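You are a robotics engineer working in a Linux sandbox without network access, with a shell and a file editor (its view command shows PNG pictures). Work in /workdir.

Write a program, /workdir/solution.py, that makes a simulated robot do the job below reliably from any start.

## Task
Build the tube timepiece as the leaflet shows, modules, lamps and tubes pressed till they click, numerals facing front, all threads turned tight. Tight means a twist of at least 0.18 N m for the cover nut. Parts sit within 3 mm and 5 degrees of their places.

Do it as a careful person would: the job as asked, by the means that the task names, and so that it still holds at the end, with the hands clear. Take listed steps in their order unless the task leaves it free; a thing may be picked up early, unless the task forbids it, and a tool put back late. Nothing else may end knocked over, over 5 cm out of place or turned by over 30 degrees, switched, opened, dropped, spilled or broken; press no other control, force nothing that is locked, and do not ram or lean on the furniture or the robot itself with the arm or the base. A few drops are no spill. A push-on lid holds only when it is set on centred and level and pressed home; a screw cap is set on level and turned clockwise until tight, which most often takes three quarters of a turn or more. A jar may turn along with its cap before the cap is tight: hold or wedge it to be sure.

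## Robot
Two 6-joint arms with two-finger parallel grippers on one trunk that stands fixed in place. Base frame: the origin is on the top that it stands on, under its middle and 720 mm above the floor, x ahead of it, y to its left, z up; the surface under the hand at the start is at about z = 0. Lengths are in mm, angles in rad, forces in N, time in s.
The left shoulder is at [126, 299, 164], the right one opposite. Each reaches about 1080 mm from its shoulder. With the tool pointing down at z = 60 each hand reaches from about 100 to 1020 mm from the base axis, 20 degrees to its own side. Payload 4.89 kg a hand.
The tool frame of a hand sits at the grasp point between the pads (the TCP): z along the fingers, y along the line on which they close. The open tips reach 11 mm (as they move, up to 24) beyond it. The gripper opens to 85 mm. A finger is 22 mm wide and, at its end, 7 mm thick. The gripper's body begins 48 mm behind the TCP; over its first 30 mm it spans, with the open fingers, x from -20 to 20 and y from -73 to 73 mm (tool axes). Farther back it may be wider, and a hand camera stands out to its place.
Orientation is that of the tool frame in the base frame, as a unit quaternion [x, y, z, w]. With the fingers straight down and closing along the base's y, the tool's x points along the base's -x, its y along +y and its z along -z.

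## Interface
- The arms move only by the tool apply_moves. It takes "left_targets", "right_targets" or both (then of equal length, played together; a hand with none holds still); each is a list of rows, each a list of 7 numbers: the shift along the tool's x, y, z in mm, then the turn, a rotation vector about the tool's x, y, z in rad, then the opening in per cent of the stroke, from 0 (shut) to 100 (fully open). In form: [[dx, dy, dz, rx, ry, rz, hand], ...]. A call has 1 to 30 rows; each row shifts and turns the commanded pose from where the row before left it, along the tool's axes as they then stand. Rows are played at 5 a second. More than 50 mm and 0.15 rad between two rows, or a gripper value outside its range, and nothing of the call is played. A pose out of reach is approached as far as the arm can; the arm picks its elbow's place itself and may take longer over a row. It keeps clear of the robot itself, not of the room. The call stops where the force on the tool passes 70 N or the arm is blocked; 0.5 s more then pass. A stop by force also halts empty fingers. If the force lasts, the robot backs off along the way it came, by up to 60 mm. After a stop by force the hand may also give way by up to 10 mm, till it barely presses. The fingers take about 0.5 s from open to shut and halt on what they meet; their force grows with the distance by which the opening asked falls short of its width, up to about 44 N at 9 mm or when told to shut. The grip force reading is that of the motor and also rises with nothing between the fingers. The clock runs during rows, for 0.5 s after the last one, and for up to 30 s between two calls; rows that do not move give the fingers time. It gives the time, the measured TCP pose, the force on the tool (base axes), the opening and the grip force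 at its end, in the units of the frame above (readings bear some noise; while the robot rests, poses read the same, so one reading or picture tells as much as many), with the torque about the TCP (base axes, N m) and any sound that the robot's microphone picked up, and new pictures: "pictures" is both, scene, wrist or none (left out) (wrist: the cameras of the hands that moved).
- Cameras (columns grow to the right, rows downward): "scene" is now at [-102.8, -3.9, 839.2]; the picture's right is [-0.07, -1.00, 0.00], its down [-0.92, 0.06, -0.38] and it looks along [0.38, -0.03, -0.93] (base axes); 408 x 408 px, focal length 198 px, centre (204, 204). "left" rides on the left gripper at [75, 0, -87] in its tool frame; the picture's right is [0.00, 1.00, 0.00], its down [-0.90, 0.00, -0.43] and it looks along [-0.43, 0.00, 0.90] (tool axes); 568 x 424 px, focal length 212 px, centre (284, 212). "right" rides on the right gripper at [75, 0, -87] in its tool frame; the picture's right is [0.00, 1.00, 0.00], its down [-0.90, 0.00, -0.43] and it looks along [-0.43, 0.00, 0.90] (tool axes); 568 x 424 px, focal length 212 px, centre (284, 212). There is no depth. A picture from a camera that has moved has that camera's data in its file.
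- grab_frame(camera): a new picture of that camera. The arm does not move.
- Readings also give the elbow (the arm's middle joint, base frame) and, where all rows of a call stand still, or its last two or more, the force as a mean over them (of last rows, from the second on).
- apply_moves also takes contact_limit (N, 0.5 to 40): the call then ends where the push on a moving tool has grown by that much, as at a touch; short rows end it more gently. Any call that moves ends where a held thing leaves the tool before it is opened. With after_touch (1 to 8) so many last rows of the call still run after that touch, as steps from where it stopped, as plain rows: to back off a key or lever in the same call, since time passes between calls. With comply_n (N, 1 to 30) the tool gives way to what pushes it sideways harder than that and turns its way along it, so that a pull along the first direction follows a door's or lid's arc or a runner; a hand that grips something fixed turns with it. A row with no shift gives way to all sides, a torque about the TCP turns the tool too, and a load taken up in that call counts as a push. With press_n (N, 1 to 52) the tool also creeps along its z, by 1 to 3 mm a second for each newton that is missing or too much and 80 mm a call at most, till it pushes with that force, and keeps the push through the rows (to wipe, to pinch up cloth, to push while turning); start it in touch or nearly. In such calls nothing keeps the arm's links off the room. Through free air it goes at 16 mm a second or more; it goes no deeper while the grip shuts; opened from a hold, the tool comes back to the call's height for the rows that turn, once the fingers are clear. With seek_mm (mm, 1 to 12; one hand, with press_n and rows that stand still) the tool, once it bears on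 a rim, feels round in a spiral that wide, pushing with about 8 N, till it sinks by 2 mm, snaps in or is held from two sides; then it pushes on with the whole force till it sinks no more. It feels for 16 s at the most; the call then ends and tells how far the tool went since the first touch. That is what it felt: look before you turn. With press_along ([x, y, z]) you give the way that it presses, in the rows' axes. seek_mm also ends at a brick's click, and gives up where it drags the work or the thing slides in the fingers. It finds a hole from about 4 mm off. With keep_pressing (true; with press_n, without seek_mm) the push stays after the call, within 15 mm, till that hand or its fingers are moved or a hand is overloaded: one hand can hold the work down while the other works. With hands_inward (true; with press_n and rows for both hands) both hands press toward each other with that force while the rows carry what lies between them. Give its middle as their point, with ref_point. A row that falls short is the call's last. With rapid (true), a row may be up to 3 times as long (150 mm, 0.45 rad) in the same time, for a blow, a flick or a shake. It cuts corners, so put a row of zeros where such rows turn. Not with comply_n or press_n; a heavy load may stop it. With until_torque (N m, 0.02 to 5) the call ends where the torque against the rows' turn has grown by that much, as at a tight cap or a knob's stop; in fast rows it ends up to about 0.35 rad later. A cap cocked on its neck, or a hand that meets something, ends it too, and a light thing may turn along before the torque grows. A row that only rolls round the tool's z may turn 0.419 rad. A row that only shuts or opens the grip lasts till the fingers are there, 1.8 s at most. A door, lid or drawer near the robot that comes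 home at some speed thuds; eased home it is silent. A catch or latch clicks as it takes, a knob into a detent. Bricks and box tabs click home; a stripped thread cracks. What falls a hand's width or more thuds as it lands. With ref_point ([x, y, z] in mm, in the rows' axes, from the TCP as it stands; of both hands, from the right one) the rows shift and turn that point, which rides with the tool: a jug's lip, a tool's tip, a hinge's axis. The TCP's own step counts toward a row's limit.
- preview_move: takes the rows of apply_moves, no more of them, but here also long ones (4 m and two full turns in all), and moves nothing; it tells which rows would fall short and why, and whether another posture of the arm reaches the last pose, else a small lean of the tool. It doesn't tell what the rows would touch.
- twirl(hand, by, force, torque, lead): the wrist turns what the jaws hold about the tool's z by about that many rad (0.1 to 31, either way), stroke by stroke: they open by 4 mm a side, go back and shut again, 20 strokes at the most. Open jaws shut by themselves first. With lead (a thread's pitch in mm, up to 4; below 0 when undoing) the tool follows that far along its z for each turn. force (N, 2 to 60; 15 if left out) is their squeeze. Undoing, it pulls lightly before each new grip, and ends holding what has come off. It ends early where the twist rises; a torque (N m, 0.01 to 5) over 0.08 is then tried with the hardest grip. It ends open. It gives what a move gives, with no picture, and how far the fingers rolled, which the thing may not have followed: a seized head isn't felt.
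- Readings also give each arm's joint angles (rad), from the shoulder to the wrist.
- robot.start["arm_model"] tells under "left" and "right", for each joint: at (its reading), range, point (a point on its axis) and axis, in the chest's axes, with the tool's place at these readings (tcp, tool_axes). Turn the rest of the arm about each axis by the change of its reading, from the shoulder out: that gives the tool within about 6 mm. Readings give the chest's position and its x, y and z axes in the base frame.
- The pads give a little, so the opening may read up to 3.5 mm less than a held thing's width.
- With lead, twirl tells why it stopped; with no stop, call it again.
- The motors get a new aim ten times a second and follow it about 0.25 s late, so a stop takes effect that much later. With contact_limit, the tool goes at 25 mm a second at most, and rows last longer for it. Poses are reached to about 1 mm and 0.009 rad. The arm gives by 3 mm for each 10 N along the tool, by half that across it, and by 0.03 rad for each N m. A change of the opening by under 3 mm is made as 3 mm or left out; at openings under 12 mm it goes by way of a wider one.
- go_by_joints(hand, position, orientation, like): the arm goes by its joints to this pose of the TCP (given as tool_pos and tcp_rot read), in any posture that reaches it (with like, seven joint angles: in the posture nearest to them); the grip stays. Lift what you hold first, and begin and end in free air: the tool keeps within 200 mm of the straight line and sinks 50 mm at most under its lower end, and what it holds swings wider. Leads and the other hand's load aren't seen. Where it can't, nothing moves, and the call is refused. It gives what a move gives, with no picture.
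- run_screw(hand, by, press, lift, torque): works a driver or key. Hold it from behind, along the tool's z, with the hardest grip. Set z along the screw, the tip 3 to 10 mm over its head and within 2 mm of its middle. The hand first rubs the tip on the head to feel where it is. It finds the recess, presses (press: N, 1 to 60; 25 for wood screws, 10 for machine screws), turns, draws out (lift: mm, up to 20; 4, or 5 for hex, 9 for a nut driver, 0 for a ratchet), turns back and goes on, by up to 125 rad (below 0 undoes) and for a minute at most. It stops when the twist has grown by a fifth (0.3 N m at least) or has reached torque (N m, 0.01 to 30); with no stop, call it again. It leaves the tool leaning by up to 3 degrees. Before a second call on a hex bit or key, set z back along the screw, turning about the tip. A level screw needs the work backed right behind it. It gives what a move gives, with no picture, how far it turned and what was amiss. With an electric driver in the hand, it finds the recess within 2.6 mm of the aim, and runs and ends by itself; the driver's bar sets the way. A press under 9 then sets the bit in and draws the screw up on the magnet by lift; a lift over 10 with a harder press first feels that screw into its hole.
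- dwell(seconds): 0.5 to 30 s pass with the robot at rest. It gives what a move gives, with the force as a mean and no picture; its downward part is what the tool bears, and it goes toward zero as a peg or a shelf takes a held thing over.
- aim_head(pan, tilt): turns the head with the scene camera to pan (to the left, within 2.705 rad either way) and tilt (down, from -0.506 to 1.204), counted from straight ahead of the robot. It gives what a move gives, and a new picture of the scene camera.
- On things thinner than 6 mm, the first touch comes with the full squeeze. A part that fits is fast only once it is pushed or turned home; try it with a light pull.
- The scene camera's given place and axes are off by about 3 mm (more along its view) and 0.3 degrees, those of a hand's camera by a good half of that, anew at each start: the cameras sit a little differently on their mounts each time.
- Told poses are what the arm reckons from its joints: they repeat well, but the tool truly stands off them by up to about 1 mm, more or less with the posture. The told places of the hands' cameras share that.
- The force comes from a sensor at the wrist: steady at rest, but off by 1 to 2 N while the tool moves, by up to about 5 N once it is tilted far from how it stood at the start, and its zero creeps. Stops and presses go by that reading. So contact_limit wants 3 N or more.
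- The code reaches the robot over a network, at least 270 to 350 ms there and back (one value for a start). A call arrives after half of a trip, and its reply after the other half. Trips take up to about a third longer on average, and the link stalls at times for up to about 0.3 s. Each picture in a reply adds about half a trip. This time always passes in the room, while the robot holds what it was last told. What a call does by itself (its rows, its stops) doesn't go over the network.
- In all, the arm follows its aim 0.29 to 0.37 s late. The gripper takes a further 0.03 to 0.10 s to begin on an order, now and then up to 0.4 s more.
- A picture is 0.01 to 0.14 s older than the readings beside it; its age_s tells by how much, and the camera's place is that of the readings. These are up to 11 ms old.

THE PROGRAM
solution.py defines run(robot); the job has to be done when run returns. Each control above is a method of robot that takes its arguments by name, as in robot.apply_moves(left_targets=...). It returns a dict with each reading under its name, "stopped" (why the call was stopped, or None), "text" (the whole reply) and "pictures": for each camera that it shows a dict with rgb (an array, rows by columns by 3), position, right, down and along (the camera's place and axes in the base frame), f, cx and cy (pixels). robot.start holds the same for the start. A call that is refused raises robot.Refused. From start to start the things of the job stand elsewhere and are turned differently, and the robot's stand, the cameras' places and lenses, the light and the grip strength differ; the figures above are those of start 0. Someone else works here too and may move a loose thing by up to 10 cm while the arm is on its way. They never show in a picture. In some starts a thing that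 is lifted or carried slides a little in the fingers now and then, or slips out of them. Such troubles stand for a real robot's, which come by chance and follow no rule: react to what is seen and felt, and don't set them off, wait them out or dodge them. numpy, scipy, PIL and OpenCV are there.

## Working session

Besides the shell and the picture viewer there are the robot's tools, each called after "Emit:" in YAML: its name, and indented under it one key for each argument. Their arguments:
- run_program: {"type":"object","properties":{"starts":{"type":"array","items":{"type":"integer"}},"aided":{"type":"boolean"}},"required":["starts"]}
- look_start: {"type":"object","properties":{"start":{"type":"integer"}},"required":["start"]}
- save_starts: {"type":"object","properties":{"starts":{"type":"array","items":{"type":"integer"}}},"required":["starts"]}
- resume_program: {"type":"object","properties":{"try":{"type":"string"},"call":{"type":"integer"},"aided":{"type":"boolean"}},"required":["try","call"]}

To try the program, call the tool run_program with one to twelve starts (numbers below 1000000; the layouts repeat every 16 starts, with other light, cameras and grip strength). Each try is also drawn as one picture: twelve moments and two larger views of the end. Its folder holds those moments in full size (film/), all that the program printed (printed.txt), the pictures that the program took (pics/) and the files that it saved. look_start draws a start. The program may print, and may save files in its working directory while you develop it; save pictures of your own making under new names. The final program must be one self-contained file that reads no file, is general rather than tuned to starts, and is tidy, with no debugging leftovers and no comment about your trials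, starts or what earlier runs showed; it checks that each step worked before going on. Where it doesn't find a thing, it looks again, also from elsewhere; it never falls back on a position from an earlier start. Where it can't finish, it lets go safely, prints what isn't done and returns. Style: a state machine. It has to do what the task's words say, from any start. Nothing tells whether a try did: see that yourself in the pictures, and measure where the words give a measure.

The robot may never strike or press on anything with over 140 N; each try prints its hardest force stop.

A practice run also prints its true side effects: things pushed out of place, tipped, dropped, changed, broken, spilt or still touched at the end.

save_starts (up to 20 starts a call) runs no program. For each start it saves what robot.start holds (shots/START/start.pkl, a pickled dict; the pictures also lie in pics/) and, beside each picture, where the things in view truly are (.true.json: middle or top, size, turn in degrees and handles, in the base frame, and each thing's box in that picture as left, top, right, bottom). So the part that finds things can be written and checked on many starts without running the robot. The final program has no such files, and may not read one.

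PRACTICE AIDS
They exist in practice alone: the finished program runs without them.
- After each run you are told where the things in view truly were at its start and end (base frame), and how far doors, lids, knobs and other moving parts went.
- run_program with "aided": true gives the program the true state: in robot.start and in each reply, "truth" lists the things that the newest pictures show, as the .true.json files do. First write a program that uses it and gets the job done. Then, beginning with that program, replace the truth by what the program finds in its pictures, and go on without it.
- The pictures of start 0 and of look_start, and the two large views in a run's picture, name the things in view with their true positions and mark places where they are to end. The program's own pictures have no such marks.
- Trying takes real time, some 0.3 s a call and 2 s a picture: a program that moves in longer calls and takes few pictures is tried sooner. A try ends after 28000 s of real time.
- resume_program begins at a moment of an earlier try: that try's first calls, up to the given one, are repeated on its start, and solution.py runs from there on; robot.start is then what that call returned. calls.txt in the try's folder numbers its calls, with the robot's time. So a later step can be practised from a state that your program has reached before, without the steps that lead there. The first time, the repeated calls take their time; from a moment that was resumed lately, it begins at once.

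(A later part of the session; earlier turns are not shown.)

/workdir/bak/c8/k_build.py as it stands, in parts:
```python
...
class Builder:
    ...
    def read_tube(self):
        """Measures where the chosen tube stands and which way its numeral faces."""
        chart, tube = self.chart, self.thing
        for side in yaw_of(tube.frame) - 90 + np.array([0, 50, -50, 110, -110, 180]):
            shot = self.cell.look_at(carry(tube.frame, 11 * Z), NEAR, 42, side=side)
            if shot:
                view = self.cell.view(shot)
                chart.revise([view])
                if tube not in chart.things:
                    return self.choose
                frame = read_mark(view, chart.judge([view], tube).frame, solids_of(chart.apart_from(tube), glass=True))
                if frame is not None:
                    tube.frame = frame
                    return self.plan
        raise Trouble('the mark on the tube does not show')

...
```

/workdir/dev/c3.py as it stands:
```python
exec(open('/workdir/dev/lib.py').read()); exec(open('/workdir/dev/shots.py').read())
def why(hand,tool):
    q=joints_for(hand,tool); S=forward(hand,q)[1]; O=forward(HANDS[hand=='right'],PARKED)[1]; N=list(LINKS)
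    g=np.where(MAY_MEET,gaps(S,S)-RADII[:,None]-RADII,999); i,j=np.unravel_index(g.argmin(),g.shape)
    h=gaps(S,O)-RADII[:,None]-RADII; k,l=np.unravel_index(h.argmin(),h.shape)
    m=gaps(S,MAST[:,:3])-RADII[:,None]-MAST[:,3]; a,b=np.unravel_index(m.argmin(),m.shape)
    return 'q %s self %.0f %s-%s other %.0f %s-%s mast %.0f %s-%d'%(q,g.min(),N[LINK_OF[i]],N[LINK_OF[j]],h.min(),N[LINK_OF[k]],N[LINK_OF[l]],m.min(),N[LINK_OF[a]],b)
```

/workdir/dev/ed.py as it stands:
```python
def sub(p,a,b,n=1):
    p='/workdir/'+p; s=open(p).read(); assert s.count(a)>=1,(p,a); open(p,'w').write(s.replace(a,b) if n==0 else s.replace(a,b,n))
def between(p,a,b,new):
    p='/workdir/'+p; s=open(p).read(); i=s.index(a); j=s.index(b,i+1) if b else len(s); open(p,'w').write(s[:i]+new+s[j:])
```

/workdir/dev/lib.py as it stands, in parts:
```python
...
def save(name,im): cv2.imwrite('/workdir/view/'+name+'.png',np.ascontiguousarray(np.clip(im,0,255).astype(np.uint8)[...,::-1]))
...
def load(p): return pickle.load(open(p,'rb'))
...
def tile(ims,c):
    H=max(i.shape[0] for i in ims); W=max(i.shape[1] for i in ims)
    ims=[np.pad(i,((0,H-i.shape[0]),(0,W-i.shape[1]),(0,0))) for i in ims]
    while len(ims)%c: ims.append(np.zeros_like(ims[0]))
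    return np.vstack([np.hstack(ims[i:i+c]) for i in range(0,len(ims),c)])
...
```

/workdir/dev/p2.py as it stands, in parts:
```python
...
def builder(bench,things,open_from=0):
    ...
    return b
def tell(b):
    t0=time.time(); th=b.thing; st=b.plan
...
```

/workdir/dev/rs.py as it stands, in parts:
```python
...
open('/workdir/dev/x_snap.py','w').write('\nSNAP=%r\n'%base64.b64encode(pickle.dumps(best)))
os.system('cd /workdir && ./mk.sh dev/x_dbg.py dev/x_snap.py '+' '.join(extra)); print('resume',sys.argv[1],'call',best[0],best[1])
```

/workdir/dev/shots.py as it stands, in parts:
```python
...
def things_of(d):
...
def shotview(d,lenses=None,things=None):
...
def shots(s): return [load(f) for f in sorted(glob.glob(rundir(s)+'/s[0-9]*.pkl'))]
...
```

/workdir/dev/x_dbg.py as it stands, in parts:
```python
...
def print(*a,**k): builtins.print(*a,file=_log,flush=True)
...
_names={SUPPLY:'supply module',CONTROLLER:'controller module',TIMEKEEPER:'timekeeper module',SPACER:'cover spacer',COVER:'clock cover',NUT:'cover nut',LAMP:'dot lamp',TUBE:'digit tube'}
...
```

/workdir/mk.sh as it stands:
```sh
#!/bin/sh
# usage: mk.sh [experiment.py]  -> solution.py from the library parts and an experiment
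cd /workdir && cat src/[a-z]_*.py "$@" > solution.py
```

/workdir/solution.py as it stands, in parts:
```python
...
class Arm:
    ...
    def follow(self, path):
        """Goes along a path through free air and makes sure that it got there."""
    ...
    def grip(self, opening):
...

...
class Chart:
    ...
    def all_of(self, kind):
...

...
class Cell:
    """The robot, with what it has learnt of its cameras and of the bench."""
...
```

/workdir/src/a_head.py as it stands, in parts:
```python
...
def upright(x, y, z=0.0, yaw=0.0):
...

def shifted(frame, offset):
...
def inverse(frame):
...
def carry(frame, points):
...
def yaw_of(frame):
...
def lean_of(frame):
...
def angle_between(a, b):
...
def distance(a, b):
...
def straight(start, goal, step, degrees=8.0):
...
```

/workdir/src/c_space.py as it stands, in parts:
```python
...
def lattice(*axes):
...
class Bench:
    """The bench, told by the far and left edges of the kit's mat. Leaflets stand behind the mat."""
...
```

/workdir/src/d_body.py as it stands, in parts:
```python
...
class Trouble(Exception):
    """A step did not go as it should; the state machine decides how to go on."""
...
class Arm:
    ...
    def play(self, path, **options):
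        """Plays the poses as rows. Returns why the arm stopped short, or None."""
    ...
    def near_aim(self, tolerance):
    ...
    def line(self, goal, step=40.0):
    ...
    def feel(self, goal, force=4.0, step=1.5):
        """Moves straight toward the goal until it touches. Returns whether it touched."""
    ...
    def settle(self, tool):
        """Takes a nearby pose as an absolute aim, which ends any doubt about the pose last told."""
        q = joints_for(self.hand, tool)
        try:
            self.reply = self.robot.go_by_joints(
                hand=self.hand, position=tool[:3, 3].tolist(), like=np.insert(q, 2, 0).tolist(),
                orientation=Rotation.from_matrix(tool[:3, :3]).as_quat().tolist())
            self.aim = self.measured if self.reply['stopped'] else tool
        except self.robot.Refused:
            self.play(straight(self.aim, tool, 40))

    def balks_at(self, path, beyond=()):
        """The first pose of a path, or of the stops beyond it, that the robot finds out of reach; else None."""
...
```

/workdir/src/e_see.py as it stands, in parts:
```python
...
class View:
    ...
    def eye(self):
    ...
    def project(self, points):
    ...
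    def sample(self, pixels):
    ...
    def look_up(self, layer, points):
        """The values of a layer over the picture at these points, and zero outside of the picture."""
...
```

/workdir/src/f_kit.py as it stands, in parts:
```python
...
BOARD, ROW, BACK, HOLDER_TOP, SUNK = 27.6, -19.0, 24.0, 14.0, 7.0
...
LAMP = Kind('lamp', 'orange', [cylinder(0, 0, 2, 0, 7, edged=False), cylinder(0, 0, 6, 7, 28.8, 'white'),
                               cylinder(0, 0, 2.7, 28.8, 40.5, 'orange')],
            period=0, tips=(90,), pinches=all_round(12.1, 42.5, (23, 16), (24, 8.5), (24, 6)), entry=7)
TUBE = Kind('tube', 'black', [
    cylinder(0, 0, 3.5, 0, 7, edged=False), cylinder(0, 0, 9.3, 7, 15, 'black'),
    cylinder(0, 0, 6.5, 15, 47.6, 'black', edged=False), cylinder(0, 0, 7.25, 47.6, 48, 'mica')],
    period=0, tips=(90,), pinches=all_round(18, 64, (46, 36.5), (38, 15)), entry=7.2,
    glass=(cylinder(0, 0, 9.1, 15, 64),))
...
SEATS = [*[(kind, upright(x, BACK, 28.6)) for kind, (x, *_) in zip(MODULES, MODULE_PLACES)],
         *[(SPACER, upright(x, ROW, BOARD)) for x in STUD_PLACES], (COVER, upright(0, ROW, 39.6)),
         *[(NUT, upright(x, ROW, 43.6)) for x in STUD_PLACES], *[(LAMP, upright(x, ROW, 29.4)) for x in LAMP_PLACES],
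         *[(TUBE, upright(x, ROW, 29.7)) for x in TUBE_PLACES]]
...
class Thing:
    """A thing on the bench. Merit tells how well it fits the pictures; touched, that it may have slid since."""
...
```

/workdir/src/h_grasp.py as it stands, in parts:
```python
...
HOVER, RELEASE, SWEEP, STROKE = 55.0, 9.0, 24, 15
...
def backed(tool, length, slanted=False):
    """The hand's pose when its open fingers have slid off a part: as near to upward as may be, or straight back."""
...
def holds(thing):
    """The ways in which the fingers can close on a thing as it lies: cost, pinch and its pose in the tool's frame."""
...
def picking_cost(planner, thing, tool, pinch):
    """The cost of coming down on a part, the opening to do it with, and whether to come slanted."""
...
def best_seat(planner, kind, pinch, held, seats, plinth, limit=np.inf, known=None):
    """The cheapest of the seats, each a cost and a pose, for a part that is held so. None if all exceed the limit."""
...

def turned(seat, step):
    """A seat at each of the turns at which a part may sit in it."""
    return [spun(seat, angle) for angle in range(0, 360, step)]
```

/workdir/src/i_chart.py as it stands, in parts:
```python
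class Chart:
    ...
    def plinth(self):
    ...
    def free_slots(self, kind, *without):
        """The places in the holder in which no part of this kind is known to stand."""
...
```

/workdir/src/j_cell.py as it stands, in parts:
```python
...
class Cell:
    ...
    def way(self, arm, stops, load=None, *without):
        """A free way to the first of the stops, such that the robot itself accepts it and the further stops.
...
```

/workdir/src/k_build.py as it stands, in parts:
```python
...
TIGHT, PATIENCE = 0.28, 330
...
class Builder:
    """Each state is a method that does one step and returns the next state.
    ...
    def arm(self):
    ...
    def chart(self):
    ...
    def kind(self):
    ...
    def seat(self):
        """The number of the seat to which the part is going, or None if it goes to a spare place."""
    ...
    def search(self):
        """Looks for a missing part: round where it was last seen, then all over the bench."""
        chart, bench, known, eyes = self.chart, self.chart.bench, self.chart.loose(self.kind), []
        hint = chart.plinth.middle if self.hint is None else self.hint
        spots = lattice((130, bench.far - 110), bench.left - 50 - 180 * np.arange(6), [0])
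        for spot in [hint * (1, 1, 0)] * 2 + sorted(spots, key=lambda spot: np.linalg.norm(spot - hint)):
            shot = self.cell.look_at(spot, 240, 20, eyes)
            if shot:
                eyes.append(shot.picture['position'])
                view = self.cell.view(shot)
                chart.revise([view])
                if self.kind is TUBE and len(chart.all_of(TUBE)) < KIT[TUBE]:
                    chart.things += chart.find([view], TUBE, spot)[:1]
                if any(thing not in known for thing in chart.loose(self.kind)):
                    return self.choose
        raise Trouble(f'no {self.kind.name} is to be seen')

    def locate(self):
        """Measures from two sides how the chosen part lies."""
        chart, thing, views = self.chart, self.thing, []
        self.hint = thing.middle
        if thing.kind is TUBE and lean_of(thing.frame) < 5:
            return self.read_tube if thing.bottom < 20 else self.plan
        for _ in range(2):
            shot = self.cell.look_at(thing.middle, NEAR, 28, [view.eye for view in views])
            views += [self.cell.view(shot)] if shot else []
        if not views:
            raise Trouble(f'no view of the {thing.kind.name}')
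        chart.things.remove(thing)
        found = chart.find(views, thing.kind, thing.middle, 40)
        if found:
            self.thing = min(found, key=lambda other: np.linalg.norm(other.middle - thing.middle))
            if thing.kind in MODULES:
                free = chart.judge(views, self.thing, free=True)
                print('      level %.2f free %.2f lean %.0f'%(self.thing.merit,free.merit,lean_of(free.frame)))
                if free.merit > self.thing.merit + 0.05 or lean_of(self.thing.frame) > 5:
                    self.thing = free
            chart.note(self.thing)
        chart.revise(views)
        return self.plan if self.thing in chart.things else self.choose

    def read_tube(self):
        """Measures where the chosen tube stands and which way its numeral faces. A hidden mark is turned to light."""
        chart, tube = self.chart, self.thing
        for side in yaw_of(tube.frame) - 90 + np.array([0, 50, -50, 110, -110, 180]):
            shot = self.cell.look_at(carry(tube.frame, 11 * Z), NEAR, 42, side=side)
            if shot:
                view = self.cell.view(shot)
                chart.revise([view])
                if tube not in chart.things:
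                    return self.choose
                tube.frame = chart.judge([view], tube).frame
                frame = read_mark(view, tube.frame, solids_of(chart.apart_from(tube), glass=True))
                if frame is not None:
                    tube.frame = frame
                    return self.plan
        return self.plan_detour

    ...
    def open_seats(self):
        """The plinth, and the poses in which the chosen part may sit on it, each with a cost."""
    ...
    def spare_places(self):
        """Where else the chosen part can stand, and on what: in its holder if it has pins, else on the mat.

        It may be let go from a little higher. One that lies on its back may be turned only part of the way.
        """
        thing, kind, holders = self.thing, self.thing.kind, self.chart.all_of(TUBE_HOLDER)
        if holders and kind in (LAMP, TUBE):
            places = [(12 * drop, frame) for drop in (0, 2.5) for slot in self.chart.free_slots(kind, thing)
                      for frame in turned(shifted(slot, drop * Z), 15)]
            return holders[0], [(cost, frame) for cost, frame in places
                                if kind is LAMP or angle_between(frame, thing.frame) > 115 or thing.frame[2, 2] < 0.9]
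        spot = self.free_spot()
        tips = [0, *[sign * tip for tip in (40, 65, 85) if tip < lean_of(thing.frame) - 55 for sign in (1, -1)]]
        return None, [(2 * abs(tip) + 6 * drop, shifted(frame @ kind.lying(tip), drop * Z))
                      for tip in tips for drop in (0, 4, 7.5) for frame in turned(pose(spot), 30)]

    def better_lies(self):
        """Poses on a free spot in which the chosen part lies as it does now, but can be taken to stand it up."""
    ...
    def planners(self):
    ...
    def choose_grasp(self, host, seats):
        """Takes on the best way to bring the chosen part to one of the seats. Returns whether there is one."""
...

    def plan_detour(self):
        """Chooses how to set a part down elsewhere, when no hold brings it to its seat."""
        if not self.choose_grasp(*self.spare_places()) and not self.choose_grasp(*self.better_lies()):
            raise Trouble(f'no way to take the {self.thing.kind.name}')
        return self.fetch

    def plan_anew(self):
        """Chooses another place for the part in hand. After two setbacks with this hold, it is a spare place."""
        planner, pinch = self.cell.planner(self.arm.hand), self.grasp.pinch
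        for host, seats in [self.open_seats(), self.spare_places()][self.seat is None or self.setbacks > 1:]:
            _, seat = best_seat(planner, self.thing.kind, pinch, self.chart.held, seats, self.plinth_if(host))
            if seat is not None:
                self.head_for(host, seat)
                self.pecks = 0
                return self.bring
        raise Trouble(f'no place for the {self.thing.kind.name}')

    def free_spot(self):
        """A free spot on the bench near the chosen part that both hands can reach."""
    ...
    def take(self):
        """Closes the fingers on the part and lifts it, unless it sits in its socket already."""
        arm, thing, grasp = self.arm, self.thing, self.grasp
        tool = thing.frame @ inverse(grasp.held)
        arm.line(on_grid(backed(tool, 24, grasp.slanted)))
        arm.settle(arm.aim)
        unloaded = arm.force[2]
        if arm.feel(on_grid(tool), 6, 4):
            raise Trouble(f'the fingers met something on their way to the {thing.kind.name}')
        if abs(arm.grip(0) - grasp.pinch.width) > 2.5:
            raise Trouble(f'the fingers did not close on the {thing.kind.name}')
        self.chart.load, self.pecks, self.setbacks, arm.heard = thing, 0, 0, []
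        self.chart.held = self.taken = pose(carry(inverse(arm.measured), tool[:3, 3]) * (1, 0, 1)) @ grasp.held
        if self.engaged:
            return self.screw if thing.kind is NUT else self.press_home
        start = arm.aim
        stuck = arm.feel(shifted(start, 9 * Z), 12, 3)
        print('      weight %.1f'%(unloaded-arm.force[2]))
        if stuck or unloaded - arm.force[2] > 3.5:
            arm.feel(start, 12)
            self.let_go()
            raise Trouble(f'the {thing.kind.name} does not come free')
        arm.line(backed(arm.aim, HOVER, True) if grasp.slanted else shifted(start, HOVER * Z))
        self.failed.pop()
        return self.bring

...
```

```bash
cd /workdir && cat > /tmp/e4.py <<'EOF'
exec(open('/workdir/dev/ed.py').read())
H='src/h_grasp.py'; K='src/k_build.py'
sub('src/d_body.py','''            self.play(straight(self.aim, tool, 40))
''','''            self.play(straight(self.aim, tool, 40))
            self.aim = self.aim if self.near_aim(3) else self.measured
''')
sub(K,'''        start = arm.aim
        stuck = arm.feel(shifted(start, 9 * Z), 12, 3)
''','''        start = arm.aim
        loose, clear = (backed(start, rise, True) if grasp.slanted else shifted(start, rise * Z) for rise in (9, HOVER))
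        stuck = arm.feel(loose, 12, 3)
''')
sub(K,"        arm.line(backed(arm.aim, HOVER, True) if grasp.slanted else shifted(start, HOVER * Z))\n","        arm.line(clear)\n")
sub(H,'def turned(','''def leading_on(planners, kind, places, seats, plinth):
    """Those of the places from which one hold brings a part to a seat, with a share of its cost added to theirs."""
    known, firm = {}, [hold for hold in holds(Thing(kind, places[0][1])) if hold[1].firm]
    ways = sorted(((cost + best_seat(planner, kind, pinch, held, seats, plinth, known=known)[0], planner, pinch, held)
                   for cost, pinch, held in firm for planner in planners.values()), key=lambda way: way[0])
    for cost, place in places:
        onward = (spent + picking_cost(planner, Thing(kind, place), place @ inverse(held), pinch)[0]
                  for spent, planner, pinch, held in ways if spent < np.inf)
        onward = next((spent for spent in onward if spent < np.inf), None) if lean_of(place) < 5 else None
        if onward is not None:
            yield cost + onward / 2, place


def turned(''')
between(K,"        if holders and kind in (LAMP, TUBE):","        spot = self.free_spot()",'''        if holders and kind in (LAMP, TUBE):
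            return holders[0], [(12 * drop, frame) for drop in (0, 2.5) for slot in self.chart.free_slots(kind, thing)
                                for frame in turned(shifted(slot, drop * Z), 15)]
''')
between(K,"    def plan_detour(self)","    def plan_anew",'''    def plan_detour(self):
        """Chooses how to set a part down elsewhere, when no hold brings it to its seat."""
        (plinth, seats), (host, places) = self.open_seats(), self.spare_places()
        onward = list(leading_on(self.planners(), self.thing.kind, places, seats, plinth.frame))
        if self.choose_grasp(host, onward) or self.choose_grasp(host, places) or self.choose_grasp(*self.better_lies()):
            return self.fetch
        raise Trouble(f'no way to take the {self.thing.kind.name}')

    def plan_turn(self):
        """Chooses how to turn a tube round in its holder, so that its hidden mark comes to light."""
        holder, places = self.spare_places()
        if not self.choose_grasp(holder, [place for place in places if angle_between(place[1], self.thing.frame) > 115]):
            raise Trouble('no way to turn the tube round')
        return self.fetch

''')
sub(K,'''                    return self.plan
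        return self.plan_detour
''','''                    return self.plan
        return self.plan_turn
''')
sub(K,"        chart, tube = self.chart, self.thing\n","        chart, tube = self.chart, self.thing\n        tube.frame = upright(*tube.frame[:2, 3], SUNK, yaw_of(tube.frame))\n")
sub(K,"""A hidden mark is turned to light.\"\"\"""","""\"\"\"""")
sub(K,"faces. \"\"\"","faces.\"\"\"")
sub('dev/x_dbg.py',"plan_detour ","plan_detour plan_turn ")
EOF
python3 /tmp/e4.py; cat > /tmp/t.py <<'EOF'
exec(open('/workdir/dev/p2.py').read().split("if __name__")[0])
D=shots('046_start34'); d=[d for d in D if 1510<d['t']<1517][-1]
b=builder(Bench(*d['bench']),things_of(d)); b.open=[s for s in range(10,16) if all(distance(t.frame,b.chart.plinth.frame@SEATS[s][1])>5 for t in b.chart.things)]; print(b.open)
b.thing=th=b.chart.loose(TUBE)[0]; th.frame=upright(293.57,474.04,7,-72)
for i in range(2):
    print(tell(b),b.place[:3,3],yaw_of(b.place)); th.frame=b.place
EOF
python3 /tmp/t.py; grep -h "lag\|  off" runs/046_*/log.txt | cut -c1-80
```

```text
[11]
right seat None cost 31 lean 12/12 tip 0 z 7.0 pinch (46, 36.5) bite [ 3. -8.] own 44/15 route 3 8.8s [241.02 473.91   7.  ] -74.74271681395797
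right seat 11 cost 14 lean 6/6 tip 0 z 29.9 pinch (46, 36.5) bite [ 0.  -8.5] own 16/53 route 13 0.5s [104.87 213.51  29.89] -34.2069808469246
      lag [-1.   4.2 -3.1] 0.3903305062750534 50
      off [-0.8  4.  -2.6] 0.2793196974513822
      lag [ 0.1 -0.1  0.2] 1.600648891802783 2
      off [ 0.1 -0.1  0.1] 1.604741460643626
      lag [ 5.4 -1.   1.5] 0.36242384902444563 43
      off [ 5.4 -0.9  1.6] 0.486241320831916
      lag [-3.1  1.6 -0.4] 0.28069028705868665 44
      off [-3.1  1.7 -0.3] 0.28069028705868665
      lag [-1.3 -4.1 -1.9] 0.4337529407611613 65
      off [-1.3 -4.2 -1.9] 0.47809195800509235
      lag [3.1 0.  0.6] 0.16462470761367176 42
      off [ 2.9 -0.1  0.8] 0.17147735621088142
      lag [3.5 0.5 1. ] 0.11460882805078365 51
      off [3.4 0.4 1.2] 0.11460882805078365
      lag [ 0.3 -4.3 -1.8] 0.19850818081098182 46
      off [ 0.2 -4.2 -1.7] 0.19850818081098182
      lag [-3.6 -0.8 -0.2] 0.464157993226145 45
      off [-3.6 -0.9 -0.3] 0.4851705150528181
      lag [-0.7   0.56 -8.  ] 0.2058349658485527 2
      off [-0.7   0.46 -8.1 ] 0.22085562068090778
      lag [-0.5  0.  -0.4] 2.017996622388007 2
      off [-0.5 -0.1 -0.4] 2.017996622388007
      lag [ 1.9 -2.8 -0.3] 0.3970151702276357 52
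      off [ 1.9 -3.1 -0.3] 0.22921742682533958
      lag [ 4.5 -0.4  0.4] 0.16208130495927464 56
      off [ 4.4 -0.4  0.6] 0.11460882805078365
      lag [ 2.4 -5.6 -2.4] 0.5689909743126771 66
      off [ 2.5 -5.5 -2.2] 0.5689909743126771
      lag [-3.6  0.2 -0.5] 0.20302202958516735 41
      off [-3.6  0.2 -0.5] 0.25972920715936243
      lag [-21.26 -21.36 -44.9 ] 0.23623643401420433 2
      lag [ -2.2  -0.8 -46.7] 0.3140281525503753 15
      lag [-5.3 -2.  -2.2] 0.334976996808685 49
      off [-5.2 -2.  -2. ] 0.334976996808685
      lag [-1.1 -3.4 -1.5] 0.2685911727483098 43
      off [-1.2 -3.3 -1.4] 0.2685911727483098
      lag [ 3.  -1.3  1.5] 0.456691134087802 49
      off [ 2.6 -1.1  1.2] 0.456691134087802
      lag [0.6 4.2 0.6] 0.35173834856587755 46
      off [0.7 4.3 1.1] 0.41382727378536477
      lag [3.2 0.9 0.8] 0.4490812790350197 39
      off [3.2 0.9 0.9] 0.5041976283461354
      lag [-4.   3.9 -0.3] 0.519999413488206 48
      off [-3.8  4.  -0.3] 0.49410814699144606
      lag [ 0.1  0.4 -0.5] 1.929847813412744 2
      off [ 0.1  0.4 -0.5] 1.929847813412744
```

```bash
cd /workdir && python3 -c "
from PIL import Image
a=Image.open('runs/046_start47/film/07_981s.png'); print(a.size)
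b=Image.open('runs/046_start34/film/07_1000s.png') if 0 else None
"; ls runs/046_start47/pics | head -4; ls runs/046_start34/film | head -12
```

```text
(640, 400)
000_left.json
000_left.png
000_right.json
000_right.png
00_0s.png
01_45s.png
02_100s.png
03_191s.png
04_297s.png
05_460s.png
06_672s.png
07_836s.png
08_1035s.png
09_1351s.png
10_1661s.png
11_2015s.png
```

View /workdir/runs/046_start47/film/07_981s.png

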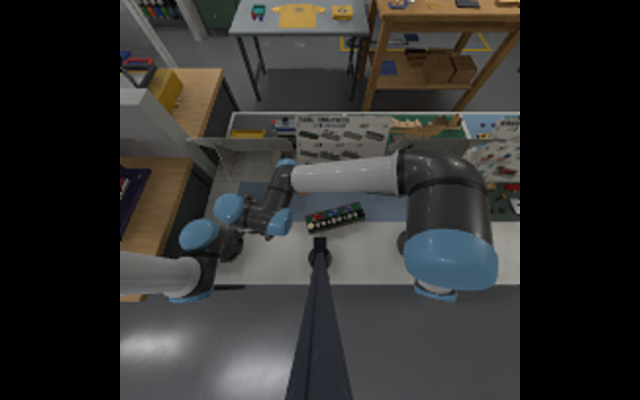

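```bash
cd /workdir && cat > /tmp/v.py <<'EOF'
exec(open('/workdir/dev/c3.py').read())
ims=[]
for r in ('046_start47','046_start45','046_start42'):
    D=[load('/workdir/runs/%s/s%03d.pkl'%(r,i)) for i in range(12)]; print(r,D[0]['bench'])
    # top-down mosaic at z=0
    B=Bench(*D[0]['bench']); xs=np.arange(640,-160,-1.5); ys=np.arange(B.left+260,B.left-1160,-1.5); P=lattice(xs,ys,[0]); best=np.zeros(len(P)); img=np.zeros((len(P),3))
    for d in D:
        v=shotview(d); px=v.project(P); w=v.look_up(v.clear,P)*(v.eye[2]/np.linalg.norm(v.eye-P,axis=1))*(carry(inverse(v.frame),P)[:,2]>10); m=w>best; img[m]=v.sample(px[m]); best[m]=w[m]
    ims.append(255*(img.reshape(len(xs),len(ys),3)/255)**.7)
save('a',tile(ims[:2],1))
EOF
python3 /tmp/v.py
```

```text
046_start47 (382.0, 416.0)
046_start45 (442.0, 476.0)
046_start42 (398.0, 924.0)
```

View /workdir/view/a.png

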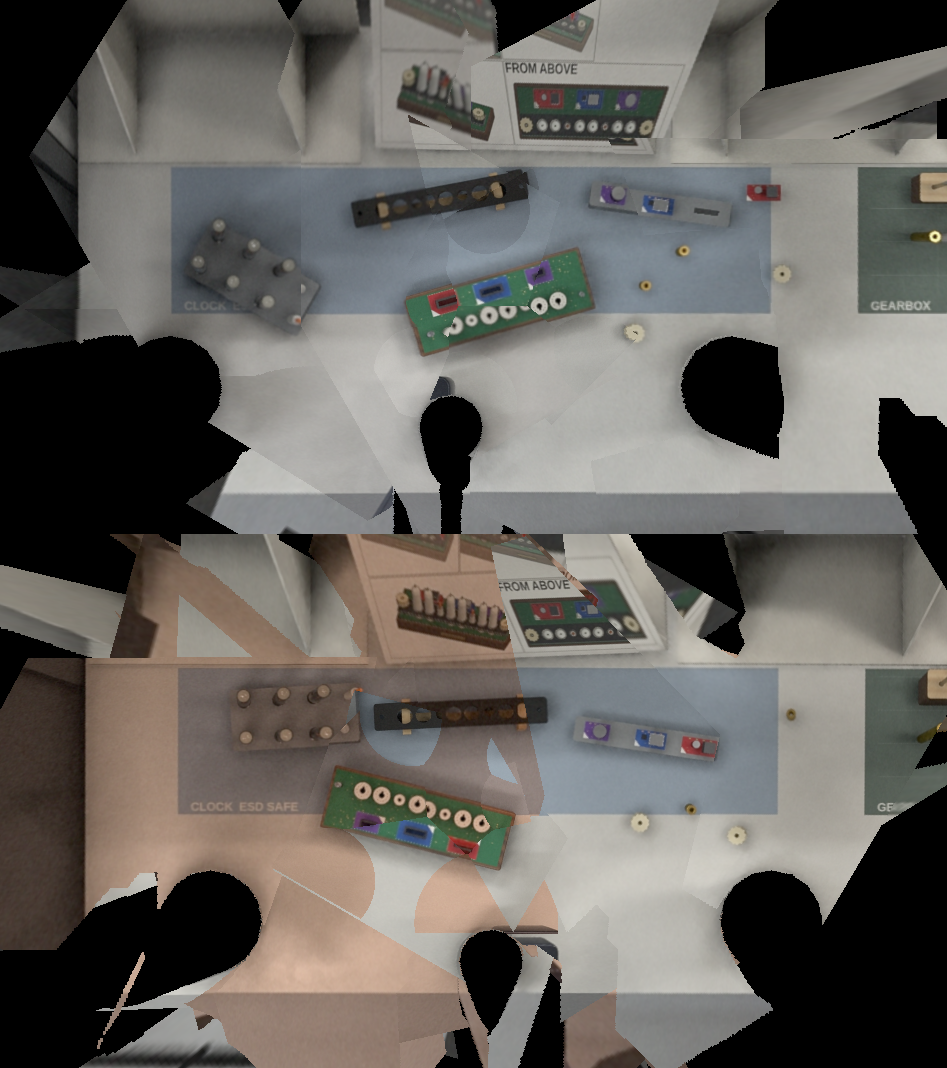

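```bash
cd /workdir && for f in runs/0[34]*/log.txt; do grep -n -B3 "^      ! .*held thing left" $f | grep -v "shot\|hover" | sed "s#^#${f:5:11} #" | cut -c1-120; done | grep -v "weight\|--" | tail -40; ls runs | wc -l; du -sh runs
```

```text
040_start22 65-[take] t 237.1 call 96 cpu 0.0 
040_start22 66:      ! apply_moves 97 stopped in row 10 (right hand): the held thing left the tool; the commanded pose i
040_start25 169-[take] t 492.8 call 225 cpu 0.0 
040_start25 170:      ! apply_moves 226 stopped in row 16 (left hand): the held thing left the tool; the commanded pose 
040_start29 151-[take] t 473.8 call 205 cpu 0.0 
040_start29 152:      ! apply_moves 206 stopped in row 6 (right hand): the held thing left the tool; the commanded pose 
046_start45 191-[plan] t 540.1 call 271 cpu 0.0 right seat 5 cost 4 lean 0/0 open 51
046_start45 194:      ! apply_moves 281 stopped in row 3 (right hand): the held thing left the tool; the commanded pose 
046_start45 209:      ! apply_moves 310 stopped in row 2 (right hand): the held thing left the tool; the commanded pose 
046_start47 264-[take] t 865.2 call 414 cpu 0.0 
046_start47 265:      ! apply_moves 416 stopped in row 6 (left hand): the held thing left the tool; the commanded pose i
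103
5.0G	runs
```

```bash
cd /workdir && cat > /tmp/e5.py <<'EOF'
exec(open('/workdir/dev/ed.py').read())
K='src/k_build.py'
sub(K,"""        raise Trouble(f'no {self.kind.name} is to be seen')""","""        self.patience -= 70
        raise Trouble(f'no {self.kind.name} is to be seen')""")
EOF
python3 /tmp/e5.py; cat > dev/x_drop.py <<'EOF'

_done=set(); _rng=[None]
_travel=Cell.travel
def travel(self,arm,*stops):
    b=_builder[0]; c=self.chart
    if not(c and c.load and len(stops)>1 and len(b.open) not in _done): return _travel(self,arm,*stops)
    path=self.way(arm,stops,c.load_points)
    if len(path)<4: return arm.follow(path)
    _done.add(len(b.open)); k=int(_rng[0].integers(0,len(path)-2))
    if k>24: arm.follow(path[:k-20]); path=path[k-20:]; k=20
    rows=arm.rows(path[:k+3])
    for r in rows[arm.hand+'_targets'][k:]: r[6]=min((b.grasp.pinch.width+14)/0.85,100)
    arm.reply=arm.robot.apply_moves(**rows); arm.aim=path[k+2]; arm.grip(0); b.patience+=20
    raise Trouble('DROP %s at %s'%(c.load.kind.name,path[k+1][:3,3].round()))
Cell.travel=travel
_attempt=Builder.attempt
def attempt(self,state,otherwise=None):
    if _rng[0] is None:
        _rng[0]=np.random.default_rng(int(self.cell.robot.start['pictures']['scene']['rgb'].sum()))
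        self.open=SETS[int(_rng[0].integers(len(SETS)))][:]; print('OPEN',self.open)
    r=_attempt(self,state,otherwise)
    if otherwise and self.patience<100 and self.open:
        print('GIVEUP',self.kind.name)
        for s in (self.carry_away,self.put_down): _attempt(self,s)
        self.open.pop(0); self.patience=PATIENCE; self.failed=[]; self.thing=self.thing if self.thing in self.chart.things else self.chart.plinth
        return self.choose
    return r
Builder.attempt=attempt
_shoot2=Cell.shoot; _seen=[None]
def shoot2(self):
    s=_shoot2(self); b=_builder[0]
    if _truth[0] and b.open and not self.chart.load and not self.chart.floor:
        T=[(t['centre'],t['tilt']) for t in _truth[0] if t['name']==_names[b.kind] and all(np.linalg.norm(t['centre']-u.middle)>6 for u in self.chart.all_of(b.kind))]
        if T and T!=_seen[0]: print('      UNCHARTED',b.kind.name,T); _seen[0]=T
    return s
Cell.shoot=shoot2
EOF
echo "SETS=[[0,1,2,3,4,5,6,7],[3,4,5,6,7,8],[8,9,10,11,12,13]]" > dev/x_sets.py; ./mk.sh dev/x_dbg.py dev/x_drop.py dev/x_sets.py; (cd /tmp && python3 /workdir/solution.py)
```

```text
(no output)
```

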